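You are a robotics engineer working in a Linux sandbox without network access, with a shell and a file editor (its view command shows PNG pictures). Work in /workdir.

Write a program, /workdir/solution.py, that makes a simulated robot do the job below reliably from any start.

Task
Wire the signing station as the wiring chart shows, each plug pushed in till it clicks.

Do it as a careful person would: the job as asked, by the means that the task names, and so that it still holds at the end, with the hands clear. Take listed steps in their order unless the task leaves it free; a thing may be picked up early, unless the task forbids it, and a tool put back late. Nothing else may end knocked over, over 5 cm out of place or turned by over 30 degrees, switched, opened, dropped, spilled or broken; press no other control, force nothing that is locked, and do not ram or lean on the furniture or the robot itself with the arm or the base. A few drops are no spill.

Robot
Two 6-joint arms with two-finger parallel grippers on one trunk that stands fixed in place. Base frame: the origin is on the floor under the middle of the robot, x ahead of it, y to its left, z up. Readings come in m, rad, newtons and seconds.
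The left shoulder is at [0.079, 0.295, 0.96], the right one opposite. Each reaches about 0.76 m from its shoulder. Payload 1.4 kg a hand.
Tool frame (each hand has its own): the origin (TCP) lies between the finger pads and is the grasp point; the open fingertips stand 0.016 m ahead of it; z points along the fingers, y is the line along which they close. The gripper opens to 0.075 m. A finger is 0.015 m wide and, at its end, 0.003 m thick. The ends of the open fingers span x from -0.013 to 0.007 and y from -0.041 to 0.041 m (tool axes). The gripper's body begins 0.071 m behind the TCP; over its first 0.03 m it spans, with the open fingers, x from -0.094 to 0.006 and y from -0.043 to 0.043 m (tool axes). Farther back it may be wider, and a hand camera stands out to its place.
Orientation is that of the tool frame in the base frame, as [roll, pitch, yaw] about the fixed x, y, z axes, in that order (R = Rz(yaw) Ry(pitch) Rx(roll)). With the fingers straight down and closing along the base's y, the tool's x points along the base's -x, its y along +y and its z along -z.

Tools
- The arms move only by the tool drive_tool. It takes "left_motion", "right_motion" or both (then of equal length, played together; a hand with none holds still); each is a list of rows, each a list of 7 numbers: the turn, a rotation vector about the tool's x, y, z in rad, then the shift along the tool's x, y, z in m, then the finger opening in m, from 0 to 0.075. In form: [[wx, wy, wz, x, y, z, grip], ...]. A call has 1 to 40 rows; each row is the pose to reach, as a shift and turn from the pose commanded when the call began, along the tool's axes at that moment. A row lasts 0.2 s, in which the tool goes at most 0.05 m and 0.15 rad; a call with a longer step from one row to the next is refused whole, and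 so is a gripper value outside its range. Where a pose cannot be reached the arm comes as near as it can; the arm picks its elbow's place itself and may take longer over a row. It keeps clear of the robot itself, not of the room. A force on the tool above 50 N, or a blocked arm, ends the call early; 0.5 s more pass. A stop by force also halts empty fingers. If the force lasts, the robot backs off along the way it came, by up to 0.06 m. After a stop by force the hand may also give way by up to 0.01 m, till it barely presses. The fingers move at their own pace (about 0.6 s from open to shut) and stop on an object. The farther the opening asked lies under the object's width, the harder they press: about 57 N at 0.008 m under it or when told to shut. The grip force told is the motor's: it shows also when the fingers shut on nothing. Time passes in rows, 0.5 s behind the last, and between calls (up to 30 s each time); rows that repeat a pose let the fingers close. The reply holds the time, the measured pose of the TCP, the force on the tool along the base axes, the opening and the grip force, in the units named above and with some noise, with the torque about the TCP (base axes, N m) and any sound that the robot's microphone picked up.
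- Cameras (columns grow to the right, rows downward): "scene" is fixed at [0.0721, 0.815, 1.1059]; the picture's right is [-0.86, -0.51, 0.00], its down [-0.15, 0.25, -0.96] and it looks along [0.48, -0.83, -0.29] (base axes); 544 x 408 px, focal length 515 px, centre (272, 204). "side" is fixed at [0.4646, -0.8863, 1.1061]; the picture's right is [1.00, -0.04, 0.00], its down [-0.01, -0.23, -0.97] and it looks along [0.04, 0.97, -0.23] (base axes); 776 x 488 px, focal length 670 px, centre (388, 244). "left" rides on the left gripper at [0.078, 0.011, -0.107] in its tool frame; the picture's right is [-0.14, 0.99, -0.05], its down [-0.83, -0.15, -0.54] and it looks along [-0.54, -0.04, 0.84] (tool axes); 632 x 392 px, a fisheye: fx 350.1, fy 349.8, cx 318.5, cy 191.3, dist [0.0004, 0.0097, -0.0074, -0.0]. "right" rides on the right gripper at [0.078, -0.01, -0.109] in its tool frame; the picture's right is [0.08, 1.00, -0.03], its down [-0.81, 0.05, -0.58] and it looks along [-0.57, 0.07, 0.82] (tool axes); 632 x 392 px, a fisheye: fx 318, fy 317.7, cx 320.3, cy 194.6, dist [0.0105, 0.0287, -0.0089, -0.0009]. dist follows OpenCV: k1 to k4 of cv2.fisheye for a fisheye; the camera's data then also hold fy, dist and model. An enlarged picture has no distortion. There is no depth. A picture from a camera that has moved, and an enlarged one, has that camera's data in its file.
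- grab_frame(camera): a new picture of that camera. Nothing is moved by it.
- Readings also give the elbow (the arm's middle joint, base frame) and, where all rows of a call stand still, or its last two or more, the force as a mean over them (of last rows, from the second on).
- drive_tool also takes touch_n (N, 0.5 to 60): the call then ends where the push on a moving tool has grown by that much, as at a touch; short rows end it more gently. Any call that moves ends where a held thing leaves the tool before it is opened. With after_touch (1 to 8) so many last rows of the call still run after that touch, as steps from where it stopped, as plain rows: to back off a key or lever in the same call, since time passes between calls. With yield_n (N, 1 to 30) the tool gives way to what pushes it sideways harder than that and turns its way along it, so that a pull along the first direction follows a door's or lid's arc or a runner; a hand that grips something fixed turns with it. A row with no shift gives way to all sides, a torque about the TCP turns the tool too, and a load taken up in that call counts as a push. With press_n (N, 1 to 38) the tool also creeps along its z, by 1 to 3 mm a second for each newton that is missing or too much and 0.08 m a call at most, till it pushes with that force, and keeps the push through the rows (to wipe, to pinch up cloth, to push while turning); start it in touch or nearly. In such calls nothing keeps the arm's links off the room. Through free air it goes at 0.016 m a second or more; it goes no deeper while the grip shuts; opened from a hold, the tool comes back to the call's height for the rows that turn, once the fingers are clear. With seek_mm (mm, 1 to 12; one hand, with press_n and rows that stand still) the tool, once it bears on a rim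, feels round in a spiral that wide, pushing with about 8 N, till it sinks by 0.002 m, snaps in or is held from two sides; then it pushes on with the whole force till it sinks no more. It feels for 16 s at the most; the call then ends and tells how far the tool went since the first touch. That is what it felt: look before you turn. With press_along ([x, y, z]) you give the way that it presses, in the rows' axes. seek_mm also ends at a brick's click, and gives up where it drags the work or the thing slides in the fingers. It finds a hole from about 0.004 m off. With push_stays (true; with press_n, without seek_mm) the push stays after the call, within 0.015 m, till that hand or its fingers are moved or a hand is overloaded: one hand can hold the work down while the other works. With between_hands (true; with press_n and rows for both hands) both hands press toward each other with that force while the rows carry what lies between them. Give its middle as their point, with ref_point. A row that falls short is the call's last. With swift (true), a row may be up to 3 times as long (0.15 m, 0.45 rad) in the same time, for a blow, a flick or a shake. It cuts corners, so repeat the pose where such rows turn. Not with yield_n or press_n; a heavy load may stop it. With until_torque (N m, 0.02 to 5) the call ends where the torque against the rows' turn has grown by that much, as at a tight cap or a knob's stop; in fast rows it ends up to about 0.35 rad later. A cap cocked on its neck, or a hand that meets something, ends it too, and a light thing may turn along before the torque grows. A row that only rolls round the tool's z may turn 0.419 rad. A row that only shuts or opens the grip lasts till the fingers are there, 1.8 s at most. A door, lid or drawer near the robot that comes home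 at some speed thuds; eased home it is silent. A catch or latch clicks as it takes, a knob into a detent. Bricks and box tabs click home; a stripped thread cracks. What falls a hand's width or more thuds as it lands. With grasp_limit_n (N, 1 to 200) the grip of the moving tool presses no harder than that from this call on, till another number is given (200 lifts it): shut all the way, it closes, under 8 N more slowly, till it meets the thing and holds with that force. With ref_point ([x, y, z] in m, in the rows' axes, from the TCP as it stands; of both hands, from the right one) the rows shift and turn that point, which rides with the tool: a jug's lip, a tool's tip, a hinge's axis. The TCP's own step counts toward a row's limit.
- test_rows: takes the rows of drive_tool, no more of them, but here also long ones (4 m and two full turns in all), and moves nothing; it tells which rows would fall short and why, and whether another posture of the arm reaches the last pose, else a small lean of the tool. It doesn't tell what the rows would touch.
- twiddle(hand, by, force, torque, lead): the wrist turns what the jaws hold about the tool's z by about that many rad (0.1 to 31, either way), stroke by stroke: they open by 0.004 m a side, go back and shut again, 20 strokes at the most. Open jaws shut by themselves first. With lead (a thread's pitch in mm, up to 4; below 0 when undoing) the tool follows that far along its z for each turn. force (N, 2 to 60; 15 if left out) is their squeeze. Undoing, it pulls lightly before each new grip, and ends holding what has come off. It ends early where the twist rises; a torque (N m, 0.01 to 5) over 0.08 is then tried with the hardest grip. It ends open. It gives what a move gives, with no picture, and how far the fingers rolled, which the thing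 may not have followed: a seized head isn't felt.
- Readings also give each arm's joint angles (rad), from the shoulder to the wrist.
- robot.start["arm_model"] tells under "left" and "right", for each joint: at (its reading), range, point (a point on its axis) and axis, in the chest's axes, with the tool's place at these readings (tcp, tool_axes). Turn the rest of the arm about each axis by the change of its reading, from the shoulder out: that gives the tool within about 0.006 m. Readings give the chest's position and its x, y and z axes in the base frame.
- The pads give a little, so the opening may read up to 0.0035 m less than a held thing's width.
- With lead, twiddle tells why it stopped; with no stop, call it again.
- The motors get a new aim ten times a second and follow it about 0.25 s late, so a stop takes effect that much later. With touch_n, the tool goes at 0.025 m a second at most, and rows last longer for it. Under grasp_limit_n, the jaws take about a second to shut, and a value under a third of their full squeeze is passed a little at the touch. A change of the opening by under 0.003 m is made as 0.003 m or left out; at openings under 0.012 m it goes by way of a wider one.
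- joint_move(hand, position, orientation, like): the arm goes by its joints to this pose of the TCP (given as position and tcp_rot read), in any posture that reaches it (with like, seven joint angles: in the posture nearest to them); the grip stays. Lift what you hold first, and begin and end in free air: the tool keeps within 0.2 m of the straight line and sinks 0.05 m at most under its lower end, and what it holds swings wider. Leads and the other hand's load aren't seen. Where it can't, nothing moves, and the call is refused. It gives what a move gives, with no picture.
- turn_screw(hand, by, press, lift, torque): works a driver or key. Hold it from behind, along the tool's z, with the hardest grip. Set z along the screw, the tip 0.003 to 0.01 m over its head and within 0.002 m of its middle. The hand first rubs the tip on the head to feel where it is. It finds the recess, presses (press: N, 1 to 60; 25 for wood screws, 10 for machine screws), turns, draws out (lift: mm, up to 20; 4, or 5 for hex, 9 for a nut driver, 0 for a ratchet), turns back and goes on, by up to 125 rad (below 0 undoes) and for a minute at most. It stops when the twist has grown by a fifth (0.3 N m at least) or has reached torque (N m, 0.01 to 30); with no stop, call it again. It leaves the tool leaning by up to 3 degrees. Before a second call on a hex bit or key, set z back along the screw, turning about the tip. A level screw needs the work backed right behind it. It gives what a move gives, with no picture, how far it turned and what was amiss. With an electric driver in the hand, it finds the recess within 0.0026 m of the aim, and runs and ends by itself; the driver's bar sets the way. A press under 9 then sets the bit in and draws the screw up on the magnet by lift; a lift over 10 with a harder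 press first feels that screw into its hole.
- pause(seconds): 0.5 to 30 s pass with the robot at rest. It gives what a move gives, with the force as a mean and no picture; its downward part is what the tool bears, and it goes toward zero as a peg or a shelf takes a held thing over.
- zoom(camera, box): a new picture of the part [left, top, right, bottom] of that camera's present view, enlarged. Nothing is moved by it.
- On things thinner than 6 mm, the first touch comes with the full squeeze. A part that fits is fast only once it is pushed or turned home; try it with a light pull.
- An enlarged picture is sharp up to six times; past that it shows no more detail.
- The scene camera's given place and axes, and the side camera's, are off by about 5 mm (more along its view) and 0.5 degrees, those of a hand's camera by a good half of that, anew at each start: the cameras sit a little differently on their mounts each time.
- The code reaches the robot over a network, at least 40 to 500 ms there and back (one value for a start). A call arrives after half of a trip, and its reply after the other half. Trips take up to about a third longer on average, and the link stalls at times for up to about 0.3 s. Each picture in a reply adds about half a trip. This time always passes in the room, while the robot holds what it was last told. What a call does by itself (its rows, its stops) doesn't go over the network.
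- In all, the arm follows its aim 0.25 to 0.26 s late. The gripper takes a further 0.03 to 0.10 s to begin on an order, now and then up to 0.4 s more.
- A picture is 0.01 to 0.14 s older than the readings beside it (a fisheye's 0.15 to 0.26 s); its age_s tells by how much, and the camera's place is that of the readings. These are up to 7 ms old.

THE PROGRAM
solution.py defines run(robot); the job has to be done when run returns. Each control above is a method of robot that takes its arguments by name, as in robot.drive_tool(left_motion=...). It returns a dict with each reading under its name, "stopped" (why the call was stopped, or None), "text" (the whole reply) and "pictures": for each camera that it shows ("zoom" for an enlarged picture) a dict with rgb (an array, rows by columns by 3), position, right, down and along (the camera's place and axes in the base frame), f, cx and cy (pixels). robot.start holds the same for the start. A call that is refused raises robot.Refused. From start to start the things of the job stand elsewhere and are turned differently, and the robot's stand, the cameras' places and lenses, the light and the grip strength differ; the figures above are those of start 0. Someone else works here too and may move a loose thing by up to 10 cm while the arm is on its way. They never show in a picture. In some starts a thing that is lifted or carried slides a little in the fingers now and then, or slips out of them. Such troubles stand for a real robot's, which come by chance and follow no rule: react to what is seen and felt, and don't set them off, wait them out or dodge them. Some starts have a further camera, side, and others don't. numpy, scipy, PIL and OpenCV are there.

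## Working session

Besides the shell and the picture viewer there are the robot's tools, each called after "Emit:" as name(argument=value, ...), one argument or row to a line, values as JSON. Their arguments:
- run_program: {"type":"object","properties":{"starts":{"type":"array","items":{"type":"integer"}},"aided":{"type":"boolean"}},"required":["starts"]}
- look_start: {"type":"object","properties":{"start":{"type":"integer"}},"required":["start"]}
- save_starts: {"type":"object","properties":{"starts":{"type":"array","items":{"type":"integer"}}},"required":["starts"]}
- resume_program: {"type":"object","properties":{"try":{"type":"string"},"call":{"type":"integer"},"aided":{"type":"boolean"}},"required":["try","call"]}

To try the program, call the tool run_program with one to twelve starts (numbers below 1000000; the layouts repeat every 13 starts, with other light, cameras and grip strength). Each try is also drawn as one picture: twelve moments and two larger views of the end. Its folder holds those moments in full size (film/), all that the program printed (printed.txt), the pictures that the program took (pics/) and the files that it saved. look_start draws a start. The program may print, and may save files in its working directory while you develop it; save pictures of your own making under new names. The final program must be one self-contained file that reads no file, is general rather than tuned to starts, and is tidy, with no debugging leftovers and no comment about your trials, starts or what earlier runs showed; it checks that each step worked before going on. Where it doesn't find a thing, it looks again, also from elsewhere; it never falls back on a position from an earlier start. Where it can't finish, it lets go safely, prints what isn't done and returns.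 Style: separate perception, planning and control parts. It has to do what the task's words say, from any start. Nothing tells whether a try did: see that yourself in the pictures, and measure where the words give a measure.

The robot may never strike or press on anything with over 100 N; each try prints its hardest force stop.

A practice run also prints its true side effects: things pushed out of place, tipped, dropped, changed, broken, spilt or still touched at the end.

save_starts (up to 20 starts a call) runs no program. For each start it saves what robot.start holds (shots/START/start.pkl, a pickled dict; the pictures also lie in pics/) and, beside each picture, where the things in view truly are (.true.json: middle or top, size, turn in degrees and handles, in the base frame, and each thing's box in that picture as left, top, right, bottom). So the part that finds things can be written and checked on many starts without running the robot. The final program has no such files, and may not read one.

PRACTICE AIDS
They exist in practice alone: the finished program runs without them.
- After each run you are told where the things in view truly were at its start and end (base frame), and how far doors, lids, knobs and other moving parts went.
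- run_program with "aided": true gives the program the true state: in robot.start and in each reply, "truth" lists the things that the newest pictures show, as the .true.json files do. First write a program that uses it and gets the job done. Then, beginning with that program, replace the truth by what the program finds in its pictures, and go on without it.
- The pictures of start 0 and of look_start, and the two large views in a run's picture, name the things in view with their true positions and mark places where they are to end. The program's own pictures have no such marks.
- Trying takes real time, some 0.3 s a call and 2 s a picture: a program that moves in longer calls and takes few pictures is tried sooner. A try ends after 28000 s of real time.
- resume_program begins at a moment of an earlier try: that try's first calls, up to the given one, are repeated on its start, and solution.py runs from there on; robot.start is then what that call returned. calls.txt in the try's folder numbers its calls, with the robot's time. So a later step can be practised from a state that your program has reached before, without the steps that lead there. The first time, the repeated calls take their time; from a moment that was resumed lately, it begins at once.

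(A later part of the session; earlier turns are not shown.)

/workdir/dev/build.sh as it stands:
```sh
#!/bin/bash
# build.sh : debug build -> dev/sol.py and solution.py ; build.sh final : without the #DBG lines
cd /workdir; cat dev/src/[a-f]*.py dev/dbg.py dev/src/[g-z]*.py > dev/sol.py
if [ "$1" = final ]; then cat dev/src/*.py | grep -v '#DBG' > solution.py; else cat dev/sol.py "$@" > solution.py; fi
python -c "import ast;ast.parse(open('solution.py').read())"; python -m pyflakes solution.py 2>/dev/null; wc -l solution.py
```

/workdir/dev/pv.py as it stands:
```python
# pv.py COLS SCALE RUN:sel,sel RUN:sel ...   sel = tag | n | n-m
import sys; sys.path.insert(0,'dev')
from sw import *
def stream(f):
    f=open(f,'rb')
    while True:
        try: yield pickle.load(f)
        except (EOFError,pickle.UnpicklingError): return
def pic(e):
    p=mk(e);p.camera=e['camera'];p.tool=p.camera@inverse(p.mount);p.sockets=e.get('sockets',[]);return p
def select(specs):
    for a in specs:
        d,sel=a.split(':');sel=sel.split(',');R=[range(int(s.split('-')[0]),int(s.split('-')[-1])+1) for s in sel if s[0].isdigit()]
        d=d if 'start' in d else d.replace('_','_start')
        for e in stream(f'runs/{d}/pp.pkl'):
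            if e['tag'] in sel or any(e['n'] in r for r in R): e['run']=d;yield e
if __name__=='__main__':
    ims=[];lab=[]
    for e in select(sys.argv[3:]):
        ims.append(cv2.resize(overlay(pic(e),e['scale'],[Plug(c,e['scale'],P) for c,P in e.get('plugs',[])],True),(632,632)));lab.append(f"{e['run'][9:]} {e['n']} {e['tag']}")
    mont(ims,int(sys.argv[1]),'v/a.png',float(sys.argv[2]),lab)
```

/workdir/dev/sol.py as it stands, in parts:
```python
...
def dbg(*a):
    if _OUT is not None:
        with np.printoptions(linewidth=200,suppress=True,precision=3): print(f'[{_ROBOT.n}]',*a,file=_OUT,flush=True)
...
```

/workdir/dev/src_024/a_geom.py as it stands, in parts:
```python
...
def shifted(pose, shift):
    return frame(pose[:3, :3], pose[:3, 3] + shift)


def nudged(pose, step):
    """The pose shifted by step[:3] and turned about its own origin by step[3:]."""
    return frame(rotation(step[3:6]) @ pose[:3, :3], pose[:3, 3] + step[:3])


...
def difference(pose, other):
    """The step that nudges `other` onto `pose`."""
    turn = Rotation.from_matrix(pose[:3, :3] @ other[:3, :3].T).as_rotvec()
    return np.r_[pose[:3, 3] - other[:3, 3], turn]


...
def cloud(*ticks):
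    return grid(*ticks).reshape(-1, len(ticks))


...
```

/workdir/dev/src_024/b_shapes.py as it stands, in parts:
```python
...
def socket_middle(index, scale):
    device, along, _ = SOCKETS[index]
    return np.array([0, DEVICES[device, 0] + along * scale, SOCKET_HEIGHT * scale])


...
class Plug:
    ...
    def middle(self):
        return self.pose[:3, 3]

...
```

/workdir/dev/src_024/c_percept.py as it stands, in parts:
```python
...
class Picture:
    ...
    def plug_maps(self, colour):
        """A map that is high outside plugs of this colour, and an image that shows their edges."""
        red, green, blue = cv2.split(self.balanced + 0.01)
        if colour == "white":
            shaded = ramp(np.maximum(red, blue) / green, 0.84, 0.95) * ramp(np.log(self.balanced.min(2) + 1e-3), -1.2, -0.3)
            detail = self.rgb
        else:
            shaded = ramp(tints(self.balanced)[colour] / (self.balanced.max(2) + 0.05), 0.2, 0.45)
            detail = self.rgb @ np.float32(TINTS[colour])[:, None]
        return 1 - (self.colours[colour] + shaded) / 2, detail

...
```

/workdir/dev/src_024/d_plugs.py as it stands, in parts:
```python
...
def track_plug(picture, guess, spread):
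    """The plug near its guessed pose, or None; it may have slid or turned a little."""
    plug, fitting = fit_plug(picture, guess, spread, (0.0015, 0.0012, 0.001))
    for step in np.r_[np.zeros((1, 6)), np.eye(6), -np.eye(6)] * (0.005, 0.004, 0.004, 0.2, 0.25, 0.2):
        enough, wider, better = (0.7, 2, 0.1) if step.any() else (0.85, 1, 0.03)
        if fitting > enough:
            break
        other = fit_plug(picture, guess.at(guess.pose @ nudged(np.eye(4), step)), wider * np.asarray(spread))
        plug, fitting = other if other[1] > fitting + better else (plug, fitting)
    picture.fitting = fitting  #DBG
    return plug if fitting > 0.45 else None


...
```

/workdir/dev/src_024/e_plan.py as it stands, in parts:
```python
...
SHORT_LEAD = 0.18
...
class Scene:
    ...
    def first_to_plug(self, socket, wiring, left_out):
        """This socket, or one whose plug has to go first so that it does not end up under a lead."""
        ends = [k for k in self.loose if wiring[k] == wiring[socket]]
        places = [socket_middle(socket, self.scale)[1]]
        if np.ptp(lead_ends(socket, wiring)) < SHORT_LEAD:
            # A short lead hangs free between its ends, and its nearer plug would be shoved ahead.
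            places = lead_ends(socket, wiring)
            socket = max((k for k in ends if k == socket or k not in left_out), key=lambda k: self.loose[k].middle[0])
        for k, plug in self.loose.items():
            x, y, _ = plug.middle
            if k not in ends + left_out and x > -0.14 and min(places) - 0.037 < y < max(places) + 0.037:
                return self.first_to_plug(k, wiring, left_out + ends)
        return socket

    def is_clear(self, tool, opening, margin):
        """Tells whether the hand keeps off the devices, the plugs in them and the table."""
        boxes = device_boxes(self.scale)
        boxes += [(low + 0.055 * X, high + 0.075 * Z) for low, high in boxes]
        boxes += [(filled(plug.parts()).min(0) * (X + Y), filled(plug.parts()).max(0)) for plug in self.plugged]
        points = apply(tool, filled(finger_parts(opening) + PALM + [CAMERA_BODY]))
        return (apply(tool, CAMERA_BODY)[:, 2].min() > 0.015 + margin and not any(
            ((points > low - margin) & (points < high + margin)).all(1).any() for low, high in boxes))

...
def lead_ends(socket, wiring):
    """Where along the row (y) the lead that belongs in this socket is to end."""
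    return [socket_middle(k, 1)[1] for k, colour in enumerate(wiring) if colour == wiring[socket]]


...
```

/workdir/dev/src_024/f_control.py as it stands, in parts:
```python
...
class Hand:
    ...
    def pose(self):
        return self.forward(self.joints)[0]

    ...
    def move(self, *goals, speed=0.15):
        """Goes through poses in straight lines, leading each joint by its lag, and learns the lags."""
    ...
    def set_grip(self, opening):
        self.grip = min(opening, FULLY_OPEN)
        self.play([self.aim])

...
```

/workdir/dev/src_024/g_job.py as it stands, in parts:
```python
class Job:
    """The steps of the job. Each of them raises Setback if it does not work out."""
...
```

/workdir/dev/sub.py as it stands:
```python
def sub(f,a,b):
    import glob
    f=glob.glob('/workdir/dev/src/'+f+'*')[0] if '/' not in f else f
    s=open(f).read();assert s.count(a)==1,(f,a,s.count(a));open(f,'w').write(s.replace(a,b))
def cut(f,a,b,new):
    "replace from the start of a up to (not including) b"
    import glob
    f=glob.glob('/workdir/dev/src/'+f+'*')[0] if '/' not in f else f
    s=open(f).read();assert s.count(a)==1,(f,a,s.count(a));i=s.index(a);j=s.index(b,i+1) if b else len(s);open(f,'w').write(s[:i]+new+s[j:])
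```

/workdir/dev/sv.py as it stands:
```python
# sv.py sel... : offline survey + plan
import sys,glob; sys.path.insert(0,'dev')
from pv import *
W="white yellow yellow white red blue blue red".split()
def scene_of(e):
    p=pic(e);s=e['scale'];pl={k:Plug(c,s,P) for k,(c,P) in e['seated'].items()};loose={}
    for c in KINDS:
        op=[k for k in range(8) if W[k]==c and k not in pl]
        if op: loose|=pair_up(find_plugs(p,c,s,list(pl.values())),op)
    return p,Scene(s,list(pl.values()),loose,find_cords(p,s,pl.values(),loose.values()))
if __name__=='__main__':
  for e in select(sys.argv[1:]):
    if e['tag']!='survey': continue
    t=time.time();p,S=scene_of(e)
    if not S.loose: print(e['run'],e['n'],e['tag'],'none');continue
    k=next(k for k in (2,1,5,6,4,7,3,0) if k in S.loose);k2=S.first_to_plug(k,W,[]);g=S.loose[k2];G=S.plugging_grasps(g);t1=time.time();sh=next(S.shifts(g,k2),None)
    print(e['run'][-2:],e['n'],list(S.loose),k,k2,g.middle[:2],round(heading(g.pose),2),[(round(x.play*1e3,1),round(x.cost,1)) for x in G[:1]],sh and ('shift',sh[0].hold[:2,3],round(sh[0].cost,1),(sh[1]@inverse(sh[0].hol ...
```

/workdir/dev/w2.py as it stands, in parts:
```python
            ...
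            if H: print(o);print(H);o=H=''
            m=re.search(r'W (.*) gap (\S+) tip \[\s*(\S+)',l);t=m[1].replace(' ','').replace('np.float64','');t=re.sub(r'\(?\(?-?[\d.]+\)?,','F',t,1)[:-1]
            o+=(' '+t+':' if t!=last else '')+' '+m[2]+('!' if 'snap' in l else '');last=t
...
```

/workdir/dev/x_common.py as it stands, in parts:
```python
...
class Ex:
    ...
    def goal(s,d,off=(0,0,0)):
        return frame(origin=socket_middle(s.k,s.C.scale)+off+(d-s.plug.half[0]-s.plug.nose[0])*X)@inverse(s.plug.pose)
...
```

```bash
cd /workdir && export OMP_NUM_THREADS=1 OPENBLAS_NUM_THREADS=1; python - <<'E'
import sys; sys.path.insert(0,'dev')
from sub import *
cut('e_','        ends = [k for k in self.loose if wiring','    def is_clear','''        ends = [k for k in self.loose if wiring[k] == wiring[socket]]
        swept = cloud((-0.14, 0), socket_middle(socket, self.scale)[1] + np.array([-0.037, 0.037]))
        if np.ptp(lead_ends(socket, wiring)) < SHORT_LEAD:
            # A short lead moves as a whole, so its nearer plug goes first, and it ends up hanging free.
            swept = np.concatenate([cloud((-0.14, 0), lead_ends(socket, wiring) + np.array([0.037, -0.037]))]
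                                   + [self.loose[k].middle[None, :2] - (0.06, 0) for k in ends])
            socket = max((k for k in ends if k == socket or k not in left_out),
                         key=lambda k: self.loose[k].middle[0])
        for k, plug in self.loose.items():
            place = plug.middle[:2]
            if k not in ends + left_out and ((swept.min(0) < place) & (place < swept.max(0))).all():
                return self.first_to_plug(k, wiring, left_out + ends)
        return socket

''')
sub('c_','(self.balanced.max(2) + 0.05), 0.2, 0.45)\n            detail','(self.balanced.max(2) + 0.05), 0.1, 0.45)\n            detail')
sub('d_','(0.7, 2, 0.1) if step.any() else (0.85, 1, 0.03)','(0.7, 2, 0.15) if step.any() else (0.85, 1, 0.05)')
E
cat > dev/x_drop.py <<'E'

# practice only: lets each plug fall once on its way, to exercise the recovery
_carry=Job.carry;_done=set()
def _dropping(self,goal,height):
    key=round(goal[1,3]/.045)
    if key in _done: return _carry(self,goal,height)
    _done.add(key);h=self.hand;rng=np.random.default_rng(len(_done)+int(self.scale*1e4))
    mid=nudged(h.pose,rng.uniform(.2,1)*difference(goal,h.pose));mid[2,3]=rng.uniform(.05,.08)
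    h.move(shifted(h.pose,(mid[2,3]-h.pose[2,3])*Z),mid);h.set_grip(.035);h.set_grip(0);dbg('NOTE','drop');_carry(self,goal,height)
Job.carry=_dropping
E
dev/build.sh dev/x_drop.py; python dev/sv.py 024_27:159 024_39:110-120 | sed 's/np.float64//g;s/array//g'
```

```text
1668 solution.py
27 159 [4, 7, 5, 6] 5 4 [-0.159 -0.077] 0.03 [((4.7), (-0.8))] ('shift', ([-0.005, -0.002]), -1.7, ([-0.085, -0.027])) 0.8 0.3
39 120 [3, 4, 7, 5] 5 3 [-0.146 -0.061] 0.06 [((7.7), (-0.8))] ('shift', ([-0.005,  0.   ]), -1.7, ([-0.085, -0.011])) 0.7 0.3
```

Emit:
run_program(
  starts=[40,48,50,51],
)

```text
start 40: the program ran to its end; ended at 933 s after 534 calls; force stops 0; side effects: none; picture: runs/025_start40/film.png
truly, at the start (base frame, m): white lead middle [0.256, 0.163, 0.744]; white plug middle [0.418, 0.098, 0.747], turned -90.0 degrees; white plug middle [0.321, 0.321, 0.747], turned -70.0 degrees; yellow lead middle [0.395, 0.176, 0.745]; yellow plug middle [0.467, 0.181, 0.748], turned -34.0 degrees; yellow plug middle [0.444, 0.23, 0.748], turned -88.0 degrees; red lead middle [0.31, -0.232, 0.745]; red plug middle [0.367, -0.067, 0.748], turned -79.0 degrees; red plug middle [0.451, -0.286, 0.747], turned -39.0 degrees; blue lead middle [0.337, -0.089, 0.745]; blue plug middle [0.429, -0.057, 0.749], turned -109.0 degrees; blue plug middle [0.376, -0.178, 0.749], turned -128.0 degrees
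truly, at the end (base frame, m): white lead middle [0.363, 0.168, 0.756]; white plug middle [0.493, 0.057, 0.78], turned -80.0 degrees; white plug middle [0.445, 0.344, 0.78], turned -81.0 degrees; yellow lead middle [0.407, 0.147, 0.773]; yellow plug middle [0.485, 0.104, 0.78], turned -80.0 degrees; yellow plug middle [0.467, 0.211, 0.78], turned -80.0 degrees; red lead middle [0.41, -0.147, 0.757]; red plug middle [0.501, 0.01, 0.78], turned -80.0 degrees; red plug middle [0.548, -0.27, 0.78], turned -81.0 degrees; blue lead middle [0.45, -0.109, 0.774]; blue plug middle [0.511, -0.036, 0.78], turned -80.0 degrees; blue plug middle [0.529, -0.148, 0.78], turned -81.0 degrees; tumbler middle [0.507, 0.525, 0.788], turned 145.0 degrees
All plugs have clicked home.

start 48: the program ran to its end; ended at 873 s after 512 calls; force stops 0; side effects: none; picture: runs/025_start48/film.png
truly, at the start (base frame, m): white lead middle [0.317, 0.118, 0.744]; white plug middle [0.382, -0.064, 0.747], turned -98.0 degrees; white plug middle [0.452, 0.302, 0.747], turned -73.0 degrees; yellow lead middle [0.372, 0.044, 0.745]; yellow plug middle [0.466, 0.009, 0.748], turned -100.0 degrees; yellow plug middle [0.419, 0.07, 0.748], turned -103.0 degrees; red lead middle [0.217, -0.223, 0.744]; red plug middle [0.351, -0.131, 0.747], turned -106.0 degrees; red plug middle [0.321, -0.378, 0.747], turned -119.0 degrees; blue lead middle [0.313, -0.204, 0.745]; blue plug middle [0.386, -0.166, 0.749], turned -106.0 degrees; blue plug middle [0.383, -0.276, 0.749], turned -111.0 degrees; model motor car middle [0.699, 0.417, 0.827], turned 109.0 degrees
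truly, at the end (base frame, m): white lead middle [0.377, 0.098, 0.756]; white plug middle [0.477, -0.059, 0.779], turned -96.0 degrees; white plug middle [0.507, 0.231, 0.78], turned -97.0 degrees; yellow lead middle [0.418, 0.051, 0.773]; yellow plug middle [0.482, -0.012, 0.78], turned -97.0 degrees; yellow plug middle [0.492, 0.096, 0.78], turned -96.0 degrees; red lead middle [0.343, -0.241, 0.756]; red plug middle [0.472, -0.107, 0.779], turned -96.0 degrees; red plug middle [0.442, -0.389, 0.779], turned -96.0 degrees; blue lead middle [0.391, -0.204, 0.772]; blue plug middle [0.469, -0.154, 0.78], turned -96.0 degrees; blue plug middle [0.457, -0.267, 0.78], turned -96.0 degrees
All plugs have clicked home.

start 50: the program ran to its end; ended at 801 s after 499 calls; force stops 0; side effects: none; picture: runs/025_start50/film.png
truly, at the start (base frame, m): white lead middle [0.225, 0.284, 0.735]; white plug middle [0.32, 0.135, 0.738], turned -84.0 degrees; white plug middle [0.351, 0.381, 0.738], turned -124.0 degrees; yellow lead middle [0.329, 0.279, 0.735]; yellow plug middle [0.398, 0.245, 0.739], turned -87.0 degrees; yellow plug middle [0.408, 0.329, 0.739], turned -77.0 degrees; red lead middle [0.275, -0.13, 0.735]; red plug middle [0.35, 0.028, 0.738], turned -76.0 degrees; red plug middle [0.427, -0.241, 0.738], turned -61.0 degrees; blue lead middle [0.366, -0.09, 0.736]; blue plug middle [0.398, 0.009, 0.74], turned -43.0 degrees; blue plug middle [0.424, -0.081, 0.74], turned -13.0 degrees; water jug middle [0.637, -0.383, 0.837], turned -152.0 degrees; wiring chart middle [0.715, 0.211, 0.893], turned -74.0 degrees; oven cleaner can middle [0.64, 0.556, 0.84], turned 103.0 degrees
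truly, at the end (base frame, m): white lead middle [0.308, 0.281, 0.747]; white plug middle [0.449, 0.159, 0.772], turned -81.0 degrees; white plug middle [0.402, 0.444, 0.772], turned -80.0 degrees; yellow lead middle [0.362, 0.247, 0.765]; yellow plug middle [0.441, 0.209, 0.773], turned -81.0 degrees; yellow plug middle [0.424, 0.311, 0.773], turned -80.0 degrees; red lead middle [0.364, -0.04, 0.747]; red plug middle [0.458, 0.109, 0.773], turned -81.0 degrees; red plug middle [0.504, -0.17, 0.773], turned -80.0 degrees; blue lead middle [0.404, -0.006, 0.763]; blue plug middle [0.468, 0.059, 0.772], turned -81.0 degrees; blue plug middle [0.486, -0.049, 0.773], turned -80.0 degrees; water jug middle [0.637, -0.383, 0.837], turned -152.0 degrees
All plugs have clicked home.

start 51: the program ran to its end; ended at 858 s after 492 calls; force stops 0; side effects: none; picture: runs/025_start51/film.png
truly, at the start (base frame, m): white lead middle [0.296, 0.126, 0.741]; white plug middle [0.451, 0.019, 0.743], turned -69.0 degrees; white plug middle [0.38, 0.276, 0.743], turned -64.0 degrees; yellow lead middle [0.357, 0.147, 0.741]; yellow plug middle [0.426, 0.115, 0.744], turned -72.0 degrees; yellow plug middle [0.427, 0.198, 0.744], turned -89.0 degrees; red lead middle [0.304, -0.139, 0.741]; red plug middle [0.415, -0.018, 0.743], turned -101.0 degrees; red plug middle [0.442, -0.268, 0.743], turned -95.0 degrees; blue lead middle [0.362, -0.168, 0.741]; blue plug middle [0.373, -0.089, 0.745], turned -52.0 degrees; blue plug middle [0.461, -0.152, 0.745], turned -62.0 degrees
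truly, at the end (base frame, m): white lead middle [0.392, 0.184, 0.752]; white plug middle [0.521, 0.036, 0.776], turned -84.0 degrees; white plug middle [0.492, 0.326, 0.775], turned -84.0 degrees; yellow lead middle [0.441, 0.13, 0.769]; yellow plug middle [0.516, 0.083, 0.776], turned -85.0 degrees; yellow plug middle [0.505, 0.192, 0.775], turned -84.0 degrees; red lead middle [0.422, -0.164, 0.752]; red plug middle [0.525, -0.011, 0.775], turned -84.0 degrees; red plug middle [0.554, -0.294, 0.775], turned -84.0 degrees; blue lead middle [0.466, -0.123, 0.768]; blue plug middle [0.532, -0.057, 0.776], turned -84.0 degrees; blue plug middle [0.543, -0.171, 0.776], turned -85.0 degrees
All plugs have clicked home.
```

```bash
cd /workdir && cat dev/build.sh && wc -l dev/src/*.py && dev/build.sh final && wc solution.py && python -m pyflakes solution.py; ls runs | tail -8
```

```text
#!/bin/bash
# build.sh : debug build -> dev/sol.py and solution.py ; build.sh final : without the #DBG lines
cd /workdir; cat dev/src/[a-f]*.py dev/dbg.py dev/src/[g-z]*.py > dev/sol.py
if [ "$1" = final ]; then cat dev/src/*.py | grep -v '#DBG' > solution.py; else cat dev/sol.py "$@" > solution.py; fi
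python -c "import ast;ast.parse(open('solution.py').read())"; python -m pyflakes solution.py 2>/dev/null; wc -l solution.py
  154 dev/src/a_geom.py
  167 dev/src/b_shapes.py
  368 dev/src/c_percept.py
  163 dev/src/d_plugs.py
  170 dev/src/e_plan.py
  174 dev/src/f_control.py
  425 dev/src/g_job.py
 1621 total
1589 solution.py
 1589  9327 79255 solution.py
024_start42
024_start45
024_start46
024_start47
025_start40
025_start48
025_start50
025_start51
python3.13: No module named pyflakes
```

```bash
cd /workdir && export OMP_NUM_THREADS=1 OPENBLAS_NUM_THREADS=1; python dev/sm.py runs/025_* 2>&1 | cut -c1-260 | head -50
```

```text
== runs/025_start40
S2:2 S3:2 
22 WIRE white 3 l p8.0 c-0.8 ttd(-0.8)h [drop]  <35:the plug has slipped out> S2:2  s sS3:2 
80 SHIFT yellow 2 l p8.0 c-0.5 [-0.021 0.152] [-0.085 0.102] (1.9) s sS2:2 S1:2 
98 WIRE yellow 1 l p8.0 c-0.8 ttd(-0.7)h [drop]  <111:the plug has slipped out>  s sS2:2  s sS1:2 
160 WIRE yellow 2 l p8.0 c-0.8 ttd(-0.7)h [drop]  <173:the plug has slipped out>  s sS2:1 
220 WIRE red 4 l p4.7 c-0.8 ttd(-0.8)h [drop]  <233:the plug has slipped out> S5:2  s sS4:2 
281 WIRE blue 5 r p8.0 c-0.8 tttd(-0.7)h !294:{'heard': 'thud'}!  [drop]  <296:the plug has slipped out>  s sS5:2 
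337 WIRE blue 6 r p8.0 c-0.8 ttd(-0.7)h [drop]  <350:the plug has slipped out>  s sS6:1 
358 WIRE blue 6 r p8.0 c-0.8 ttdd(-0.7)h7 snap@w7 h s0.3S7:1 
409 WIRE red 7 r p8.0 c-0.8 ttd(-0.8)h [drop]  <422:the plug has slipped out>  s sS7:1 
464 WIRE white 0 l p8.0 c-0.8 ttd(-0.8)h [drop]  <477:the plug has slipped out>  s sS0:1 
== runs/025_start48
 nomount S2:2 
23 WIRE yellow 2 r p8.0 c-0.8 tttd(-1.1)h [drop]  <38:the plug has slipped out>  s sS2:2 
82 WIRE yellow 1 l p8.0 c-0.8 tttd(-1.0)h [drop]  <97:the plug has slipped out>  s sS1:1 
145 WIRE white 3 r p8.0 c-0.8 ttd(-0.6)h [drop]  <158:the plug has slipped out> S5:2 S4:2 
166 WIRE red 4 r p5.1 c-0.8 ttd(-0.6)h [drop]  <179:the plug has slipped out> S5:2  s sS4:2 
226 WIRE blue 6 r p8.0 c-0.8 ttd(-0.6)h !237:{'heard': 'thud'}!  [drop]  <239:the plug has slipped out> S5:2  s sS6:2 
282 WIRE blue 5 r p8.0 c-0.8 ttd(-0.6)h [drop]  <295:the plug has slipped out>  s sS5:1 
338 WIRE red 7 r p8.0 c-0.8 ttd(-0.6)h [drop]  <351:the plug has slipped out>  s s s s s sS7:1 
436 WIRE white 0 l p8.0 c-0.8 tttd(-0.6)h [drop]  <451:the plug has slipped out>  s sS0:1 
== runs/025_start50
S2:2 S1:2 
22 WIRE yellow 1 l p8.0 c-0.8 ttd(-0.7)h [drop]  <35:the plug has slipped out> S2:2  s sS1:2 
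45 WIRE yellow 1 l p8.0 c-0.8 ttd(-0.8)h7 snap@w1 h s0.4S2:1 
82 WIRE yellow 2 l p8.0 c-0.8 ttd(-0.8)h !93:{'heard': 'thud'}!  [drop]  <95:the plug has slipped out>  s sS2:1 
138 WIRE red 4 l p8.0 c-0.8 ttd(-0.7)h [drop]  <151:the plug has slipped out> S5:2  s sS4:2 
199 WIRE blue 6 r p8.0 c-0.8 ttd(-0.6)h [drop]  <212:the plug has slipped out> S5:2  s sS6:2 
222 WIRE blue 6 r p8.0 c-0.8 ttd(-0.6)h7 snap@w1 h s0.8S5:1 
260 WIRE blue 5 l p8.0 c-0.8 ttdd(-0.6)h [drop]  <275:the plug has slipped out>  s sS5:1 
317 WIRE red 7 r p8.0 c-0.8 ttd(-0.7)h [drop]  <330:the plug has slipped out>  s sS7:1 
373 WIRE white 3 l p8.0 c0.2 ttd(-1.0)h [drop]  <386:the plug has slipped out>  s sS3:2 
431 WIRE white 0 l p8.0 c-0.8 ttd(-1.0)h [drop]  <444:the plug has slipped out>  s sS0:1 
== runs/025_start51
S2:2 S1:2 
22 WIRE yellow 1 l p8.0 c-0.8 ttd(-0.9)h [drop]  <35:the plug has slipped out> S2:2  s sS1:2 
78 WIRE yellow 2 l p8.0 c-0.8 ttd(-0.5)h [drop]  <91:the plug has slipped out>  s sS2:1 
139 WIRE blue 6 r p8.0 c-0.8 ttd(-0.5)h [drop]  <152:the plug has slipped out> S5:2  s sS6:2 
162 WIRE blue 6 r p8.0 c-0.8 tttd(-0.7)h6 snap@w1 h s0.3S5:1 
199 WIRE blue 5 r p8.0 c-0.8 ttd(-0.7)h !210:{'heard': 'thud'}!  [drop]  <212:the plug has slipped out>  s sS5:1 
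253 WIRE red 4 r p5.1 c-0.2 ttdd(-1.0)h [drop]  <268:the plug has slipped out>  s sS4:2 
315 WIRE red 7 r p8.0 c-0.8 ttd(-1.0)h [drop]  <328:the plug has slipped out>  s sS7:1 
372 WIRE white 3 l p6.6 c-0.8 ttd(-1.0)h !383:{'heard': 'thud'}!  [drop]  <385:the plug has slipped out>  s sS3:2 
424 WIRE white 0 l p8.0 c-0.8 ttd(-1.0)h [drop]  <437:the plug has slipped out>  s sS0:1 
```

```bash
cd /workdir && cat dev/src/a_geom.py dev/src/b_shapes.py
```

```text
"""Wires the signing station as its chart shows, pushing every plug in till it clicks.

The arms' own readings are degrees off, so the hand cameras calibrate them against the row of
devices, and all planning is done in the station frame: its origin lies on the table under the
middle of the hub's front, x points into the sockets, y to the left and z up.
"""
import contextlib
import itertools
from dataclasses import dataclass

import cv2
import numpy as np
from scipy import ndimage
from scipy.spatial import ConvexHull
from scipy.spatial.transform import Rotation

# ======================================================================================
# Geometry
# ======================================================================================

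X, Y, Z = np.eye(3)


def rotation(vector):
    return cv2.Rodrigues(np.asarray(vector, float))[0]


def frame(axes=np.eye(3), origin=(0, 0, 0)):
    pose = np.eye(4)
    pose[:3, :3], pose[:3, 3] = axes, origin
    return pose


def inverse(pose):
    return frame(pose[:3, :3].T, -pose[:3, :3].T @ pose[:3, 3])


def apply(pose, points):
    return np.asarray(points, float) @ pose[:3, :3].T + pose[:3, 3]


def shifted(pose, shift):
    return frame(pose[:3, :3], pose[:3, 3] + shift)


def nudged(pose, step):
    """The pose shifted by step[:3] and turned about its own origin by step[3:]."""
    return frame(rotation(step[3:6]) @ pose[:3, :3], pose[:3, 3] + step[:3])


def step_of(shift):
    return np.r_[shift, 0, 0, 0]


def difference(pose, other):
    """The step that nudges `other` onto `pose`."""
    turn = Rotation.from_matrix(pose[:3, :3] @ other[:3, :3].T).as_rotvec()
    return np.r_[pose[:3, 3] - other[:3, 3], turn]


def squared_up(axes):
    return Rotation.from_matrix(np.asarray(axes, float)).as_matrix()


def unit(vectors):
    return vectors / np.maximum(np.linalg.norm(vectors, axis=-1, keepdims=True), 1e-12)


def ramp(values, low, high):
    return np.clip((values - low) / (high - low), 0, 1)


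def heading(pose):
    return np.arctan2(pose[1, 0], pose[0, 0])


def grid(*ticks):
    return np.stack(np.meshgrid(*map(np.atleast_1d, ticks), indexing="ij"), -1).astype(float)


def cloud(*ticks):
    return grid(*ticks).reshape(-1, len(ticks))


def filled(parts):
    """Points spread through convex parts that are given by their corners."""
    return np.concatenate([((2 * part[:, None] + part) / 3).reshape(-1, 3) for part in parts]
                          + [np.empty((0, 3))])


def behind_box(points, eye, low, high):
    """Tells for each point whether the box lies between it and the eye."""
    ray = eye - points
    ray = np.where(np.abs(ray) < 1e-9, 1e-9, ray)
    a, b = (low - points) / ray, (high - points) / ray
    enter, leave = np.minimum(a, b).max(-1), np.maximum(a, b).min(-1)
    return (leave > np.maximum(enter, 0)) & (enter < 1)


def box_outline(low, high, radius, eye, spacing):
    """Samples of a rounded box's outline as the eye sees it: rows of (point, along, outward)."""
    rays = cloud(*zip(low + radius, high - radius)) - eye
    view = np.linalg.svd(rays.mean(0, keepdims=True))[2]
    rim = rays[ConvexHull(rays @ view[1:].T / (rays @ view[:1].T)).vertices]
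    following = np.roll(rim, -1, 0)
    outward = unit(np.cross(rim, following))
    outward *= -np.sign(outward @ rays.mean(0))[:, None]
    samples = []
    for start, end, out, previous in zip(rim, following, outward, np.roll(outward, 1, 0)):
        bend = unit(out + previous)
        samples.append((eye + start + radius * bend, np.cross(bend, unit(start)), bend))
        count = 1 + int(np.linalg.norm(np.cross(end, unit(start))) / spacing)
        samples += [(eye + start + share * (end - start) + radius * out, unit(end - start), out)
                    for share in (np.arange(count) + 0.5) / count]
    return np.array(samples)


class Kinematics:
    """One arm as its motors report it."""

    JOINTS = [0, 1, 3, 4, 5, 6]

    def __init__(self, start, side):
        model = start["arm_model"][side]
        chest = np.array(start["chest position"])
        self.rest = np.array(model["at"])[self.JOINTS]
        self.axes = unit(np.array(model["axis"])[self.JOINTS])
        self.points = np.array(model["point"])[self.JOINTS] + chest
        self.limits = np.array(model["range"])[self.JOINTS].T
        self.tool = frame(squared_up(np.transpose(model["tool_axes"])), model["tcp"] + chest)

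    def forward(self, joints):
        """The tool's pose in the base frame, and its Jacobian."""
        pose, axes, points = np.eye(4), [], []
        for axis, point, angle in zip(self.axes, self.points, joints - self.rest):
            axes.append(pose[:3, :3] @ axis)
            points.append(apply(pose, point))
            turn = rotation(axis * angle)
            pose = pose @ frame(turn, point - turn @ point)
        pose = pose @ self.tool
        return pose, np.c_[np.cross(axes, pose[:3, 3] - points), axes].T

    def solve(self, pose, joints, forward=None):
        """The joint angles near `joints` that bring the tool to the pose, or nearest to it."""
        for _ in range(60):
            reached, jacobian = (forward or self.forward)(joints)
            miss = difference(pose, reached)
            if np.abs(miss).max() < 1e-6:
                break
            step = np.linalg.solve(jacobian.T @ jacobian + 1e-5 * np.eye(6), jacobian.T @ miss)
            joints = np.clip(joints + step / max(1, np.abs(step).max() / 0.3), *self.limits)
        return joints


# ======================================================================================
# Shapes of the equipment (m; sizes are multiplied by the measured scale)
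# ======================================================================================

# Left to right: tablet, screen, hub, router, reader. Middle (y), width, depth.
DEVICES = np.array([(0.3147, 0.1142, 0.09), (0.18, 0.0953, 0.07), (0.0, 0.2005, 0.1),
                    (-0.185, 0.1048, 0.09), (-0.3073, 0.0807, 0.1)])
DEVICE_HEIGHT, DEVICE_RADIUS = 0.0577, 0.004

# Left to right: the device, the place along it (y) and the kind of each socket.
SOCKETS = [(0, 0, "usb"), (1, 0, "video"), (2, 0.072, "video"), (2, 0.024, "usb"),
           (2, -0.024, "usb"), (2, -0.072, "network"), (3, 0, "network"), (4, 0, "usb")]
SOCKET_HEIGHT, LABEL_HEIGHT = 0.0376, 0.018
RIMS = {"usb": (0.01343, 0.00613), "video": (0.01531, 0.00611), "network": (0.01315, 0.00952)}

# The chart leans back behind the hub.
CHART = frame(rotation(0.35 * Y), (0.22, 0, 0.17))

# Length, width and height of a plug's body and of its metal nose.
KINDS = {"white": "usb", "red": "usb", "yellow": "video", "blue": "network"}
BODIES = {"usb": (0.0305, 0.017, 0.01), "video": (0.0305, 0.02, 0.011),
          "network": (0.0305, 0.015, 0.0128)}
NOSES = {"usb": (0.01, 0.012, 0.0045), "video": (0.01, 0.014, 0.0045),
         "network": (0.014, 0.0117, 0.008)}
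PLUG_RADIUS, BOOT_LENGTH, BOOT_RADIUS, CORD_RADIUS = 0.0016, 0.011, 0.0039, 0.0023

# A finger in slices along the tool's z: z, least x, greatest x, thickness.
FINGER = np.array([(0.016, -0.005, 0.004, 0.003), (0.0, -0.018, 0.006, 0.0055),
                   (-0.02, -0.033, 0.007, 0.013), (-0.045, -0.06, 0.009, 0.025),
                   (-0.06, -0.094, 0.012, 0.03)])
PALM = [cloud((-0.094, 0.012), (-0.055, 0.055), (-0.05, -0.09)),
        cloud((-0.08, -0.015), (-0.035, 0.035), (-0.09, -0.16))]
CAMERA_BODY = cloud((0.06, 0.105), (-0.03, 0.03), (-0.095, -0.14))
FINGERTIP, FULLY_OPEN = 0.016 * Z, 0.075


def device_boxes(scale):
    return [(y * Y - width / 2 * scale * Y, y * Y + np.array([depth, width / 2, DEVICE_HEIGHT]) * scale)
            for y, width, depth in DEVICES]


def socket_middle(index, scale):
    device, along, _ = SOCKETS[index]
    return np.array([0, DEVICES[device, 0] + along * scale, SOCKET_HEIGHT * scale])


def rim_outline(index, scale):
    """Samples along the light rim of a socket: rows of (point, along, outward)."""
    width, height = np.array(RIMS[SOCKETS[index][2]]) * scale
    middle, samples = socket_middle(index, scale), []
    for side in (-1, 1):
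        samples += [(middle + (0, share * width, side * height / 2), Y, side * Z)
                    for share in np.linspace(-0.36, 0.36, 5)]
        samples += [(middle + (0, side * width / 2, share * height), Z, side * Y)
                    for share in np.linspace(-0.22, 0.22, 3)]
    return np.array(samples)


def station_outline(eye, scale):
    """The parts of the devices' outlines that stand out against the table."""
    boxes, pieces, foot = device_boxes(scale), [], 0.3 * DEVICE_RADIUS
    for low, high in boxes:
        samples = box_outline(low - 0.01 * Z, high, DEVICE_RADIUS, eye, 0.003)
        pieces.append(samples[(samples[:, 0, 2] > DEVICE_RADIUS) & (samples[:, 0, 0] < 0.05)])
        feet = [(p, Y, -X) for p in cloud(0, np.arange(low[1] + 0.005, high[1] - 0.004, 0.004), foot)]
        for y, out in ((low[1], -Y), (high[1], Y)):
            feet += [(p, X, out) for p in cloud(np.arange(0.005, 0.05, 0.004), y, foot)]
        pieces.append(np.array(feet))
    samples = np.concatenate(pieces)
    beside = samples[:, 0] + 0.002 * samples[:, 2]
    ground = eye + (beside - eye) * (eye[2] / np.maximum(eye[2] - beside[:, 2:], 1e-3))
    shown = ground[:, 0] < 0.12
    for low, high in boxes:
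        shown &= ~behind_box(ground, eye, low + 3e-4, high - 3e-4)
        shown &= ~behind_box(samples[:, 0], eye, low + 0.0015, high - 0.0015)
    return samples[shown]


def finger_parts(gap):
    """Corner points of convex pieces that make up both fingers, in the tool frame."""
    return [np.array([(x, side * (gap / 2 + y), z) for z, back, front, thick in FINGER[k:k + 2]
                      for x in (back, front) for y in (0.0006, 0.0006 + thick)])
            for side in (1, -1) for k in range(len(FINGER) - 1)]


def finger_section(z):
    """The least x, greatest x and thickness of a finger at these places along the tool's z."""
    return (np.interp(-z, -FINGER[:, 0], FINGER[:, k]) for k in (1, 2, 3))


def in_fingers(points, gap, margin):
    """Tells for each point in the tool frame whether it lies in a finger or close to one."""
    x, y, z = np.moveaxis(points, -1, 0)
    back, front, thick = finger_section(z)
    return ((z < FINGER[0, 0] + margin) & (back - 3 * margin < x) & (x < front + margin)
            & (np.abs(np.abs(y) - (gap + thick) / 2) < thick / 2 + margin))


@dataclass(eq=False)
class Plug:
    """A plug whose frame lies in the middle of its body, with x toward the nose and z up."""

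    colour: str
    scale: float
    pose: np.ndarray = None

    @property
    def half(self):
        return np.array(BODIES[KINDS[self.colour]]) * self.scale / 2

    @property
    def nose(self):
        return np.array(NOSES[KINDS[self.colour]]) * self.scale

    @property
    def middle(self):
        return self.pose[:3, 3]

    @property
    def tip(self):
        return apply(self.pose, (self.half[0] + self.nose[0]) * X)

    @property
    def gap(self):
        """How far the plug has still to go, if it sits in a socket."""
        return self.nose[0] - self.tip[0]

    def at(self, pose):
        return Plug(self.colour, self.scale, pose)

    def level(self):
        return self.at(frame(rotation(heading(self.pose) * Z), self.middle))

    def clamped(self):
        """This plug, given in the tool frame, with its sides flat against the fingers."""
        ahead, across = self.pose[:3, 0], np.sign(self.pose[1, 1]) * Y
        ahead = unit(ahead * (X + Z))
        return self.at(frame(np.c_[ahead, across, np.cross(ahead, across)], self.middle * (X + Z)))

    def before(self, socket, depth):
        """This plug in line with a socket, its tip `depth` beyond the device's front."""
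        place = socket_middle(socket, self.scale) + (depth - self.half[0] - self.nose[0]) * X
        return self.at(frame(origin=place))

    def seated(self, socket):
        return self.before(socket, self.nose[0])

    def parts(self):
        """Corner points of the body, the nose and the boot."""
        corners = cloud((-1, 1), (-1, 1), (-1, 1))
        boot = np.array([BOOT_LENGTH / 2, BOOT_RADIUS, BOOT_RADIUS]) * self.scale
        return [apply(self.pose, part) for part in (
            corners * self.half, (corners + X) * self.nose / 2 + self.half * X,
            (corners - X) * boot - self.half * X)]

    def outline(self, eye):
        """The samples of the body's outline that the boot and the cord do not cross."""
        eye = apply(inverse(self.pose), eye)
        samples = box_outline(-self.half, self.half, PLUG_RADIUS * self.scale, eye, 0.0008)
        cord = np.array([self.half[0] + 0.03, 0.0052, 0.0052])
        beyond = samples[:, 0] + 0.06 * unit(samples[:, 0] - eye)
        samples = samples[~behind_box(beyond, eye, -cord, cord * (Y + Z) - self.half * X)]
        samples = samples @ self.pose[:3, :3].T
        samples[:, 0] += self.middle
        return samples
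```

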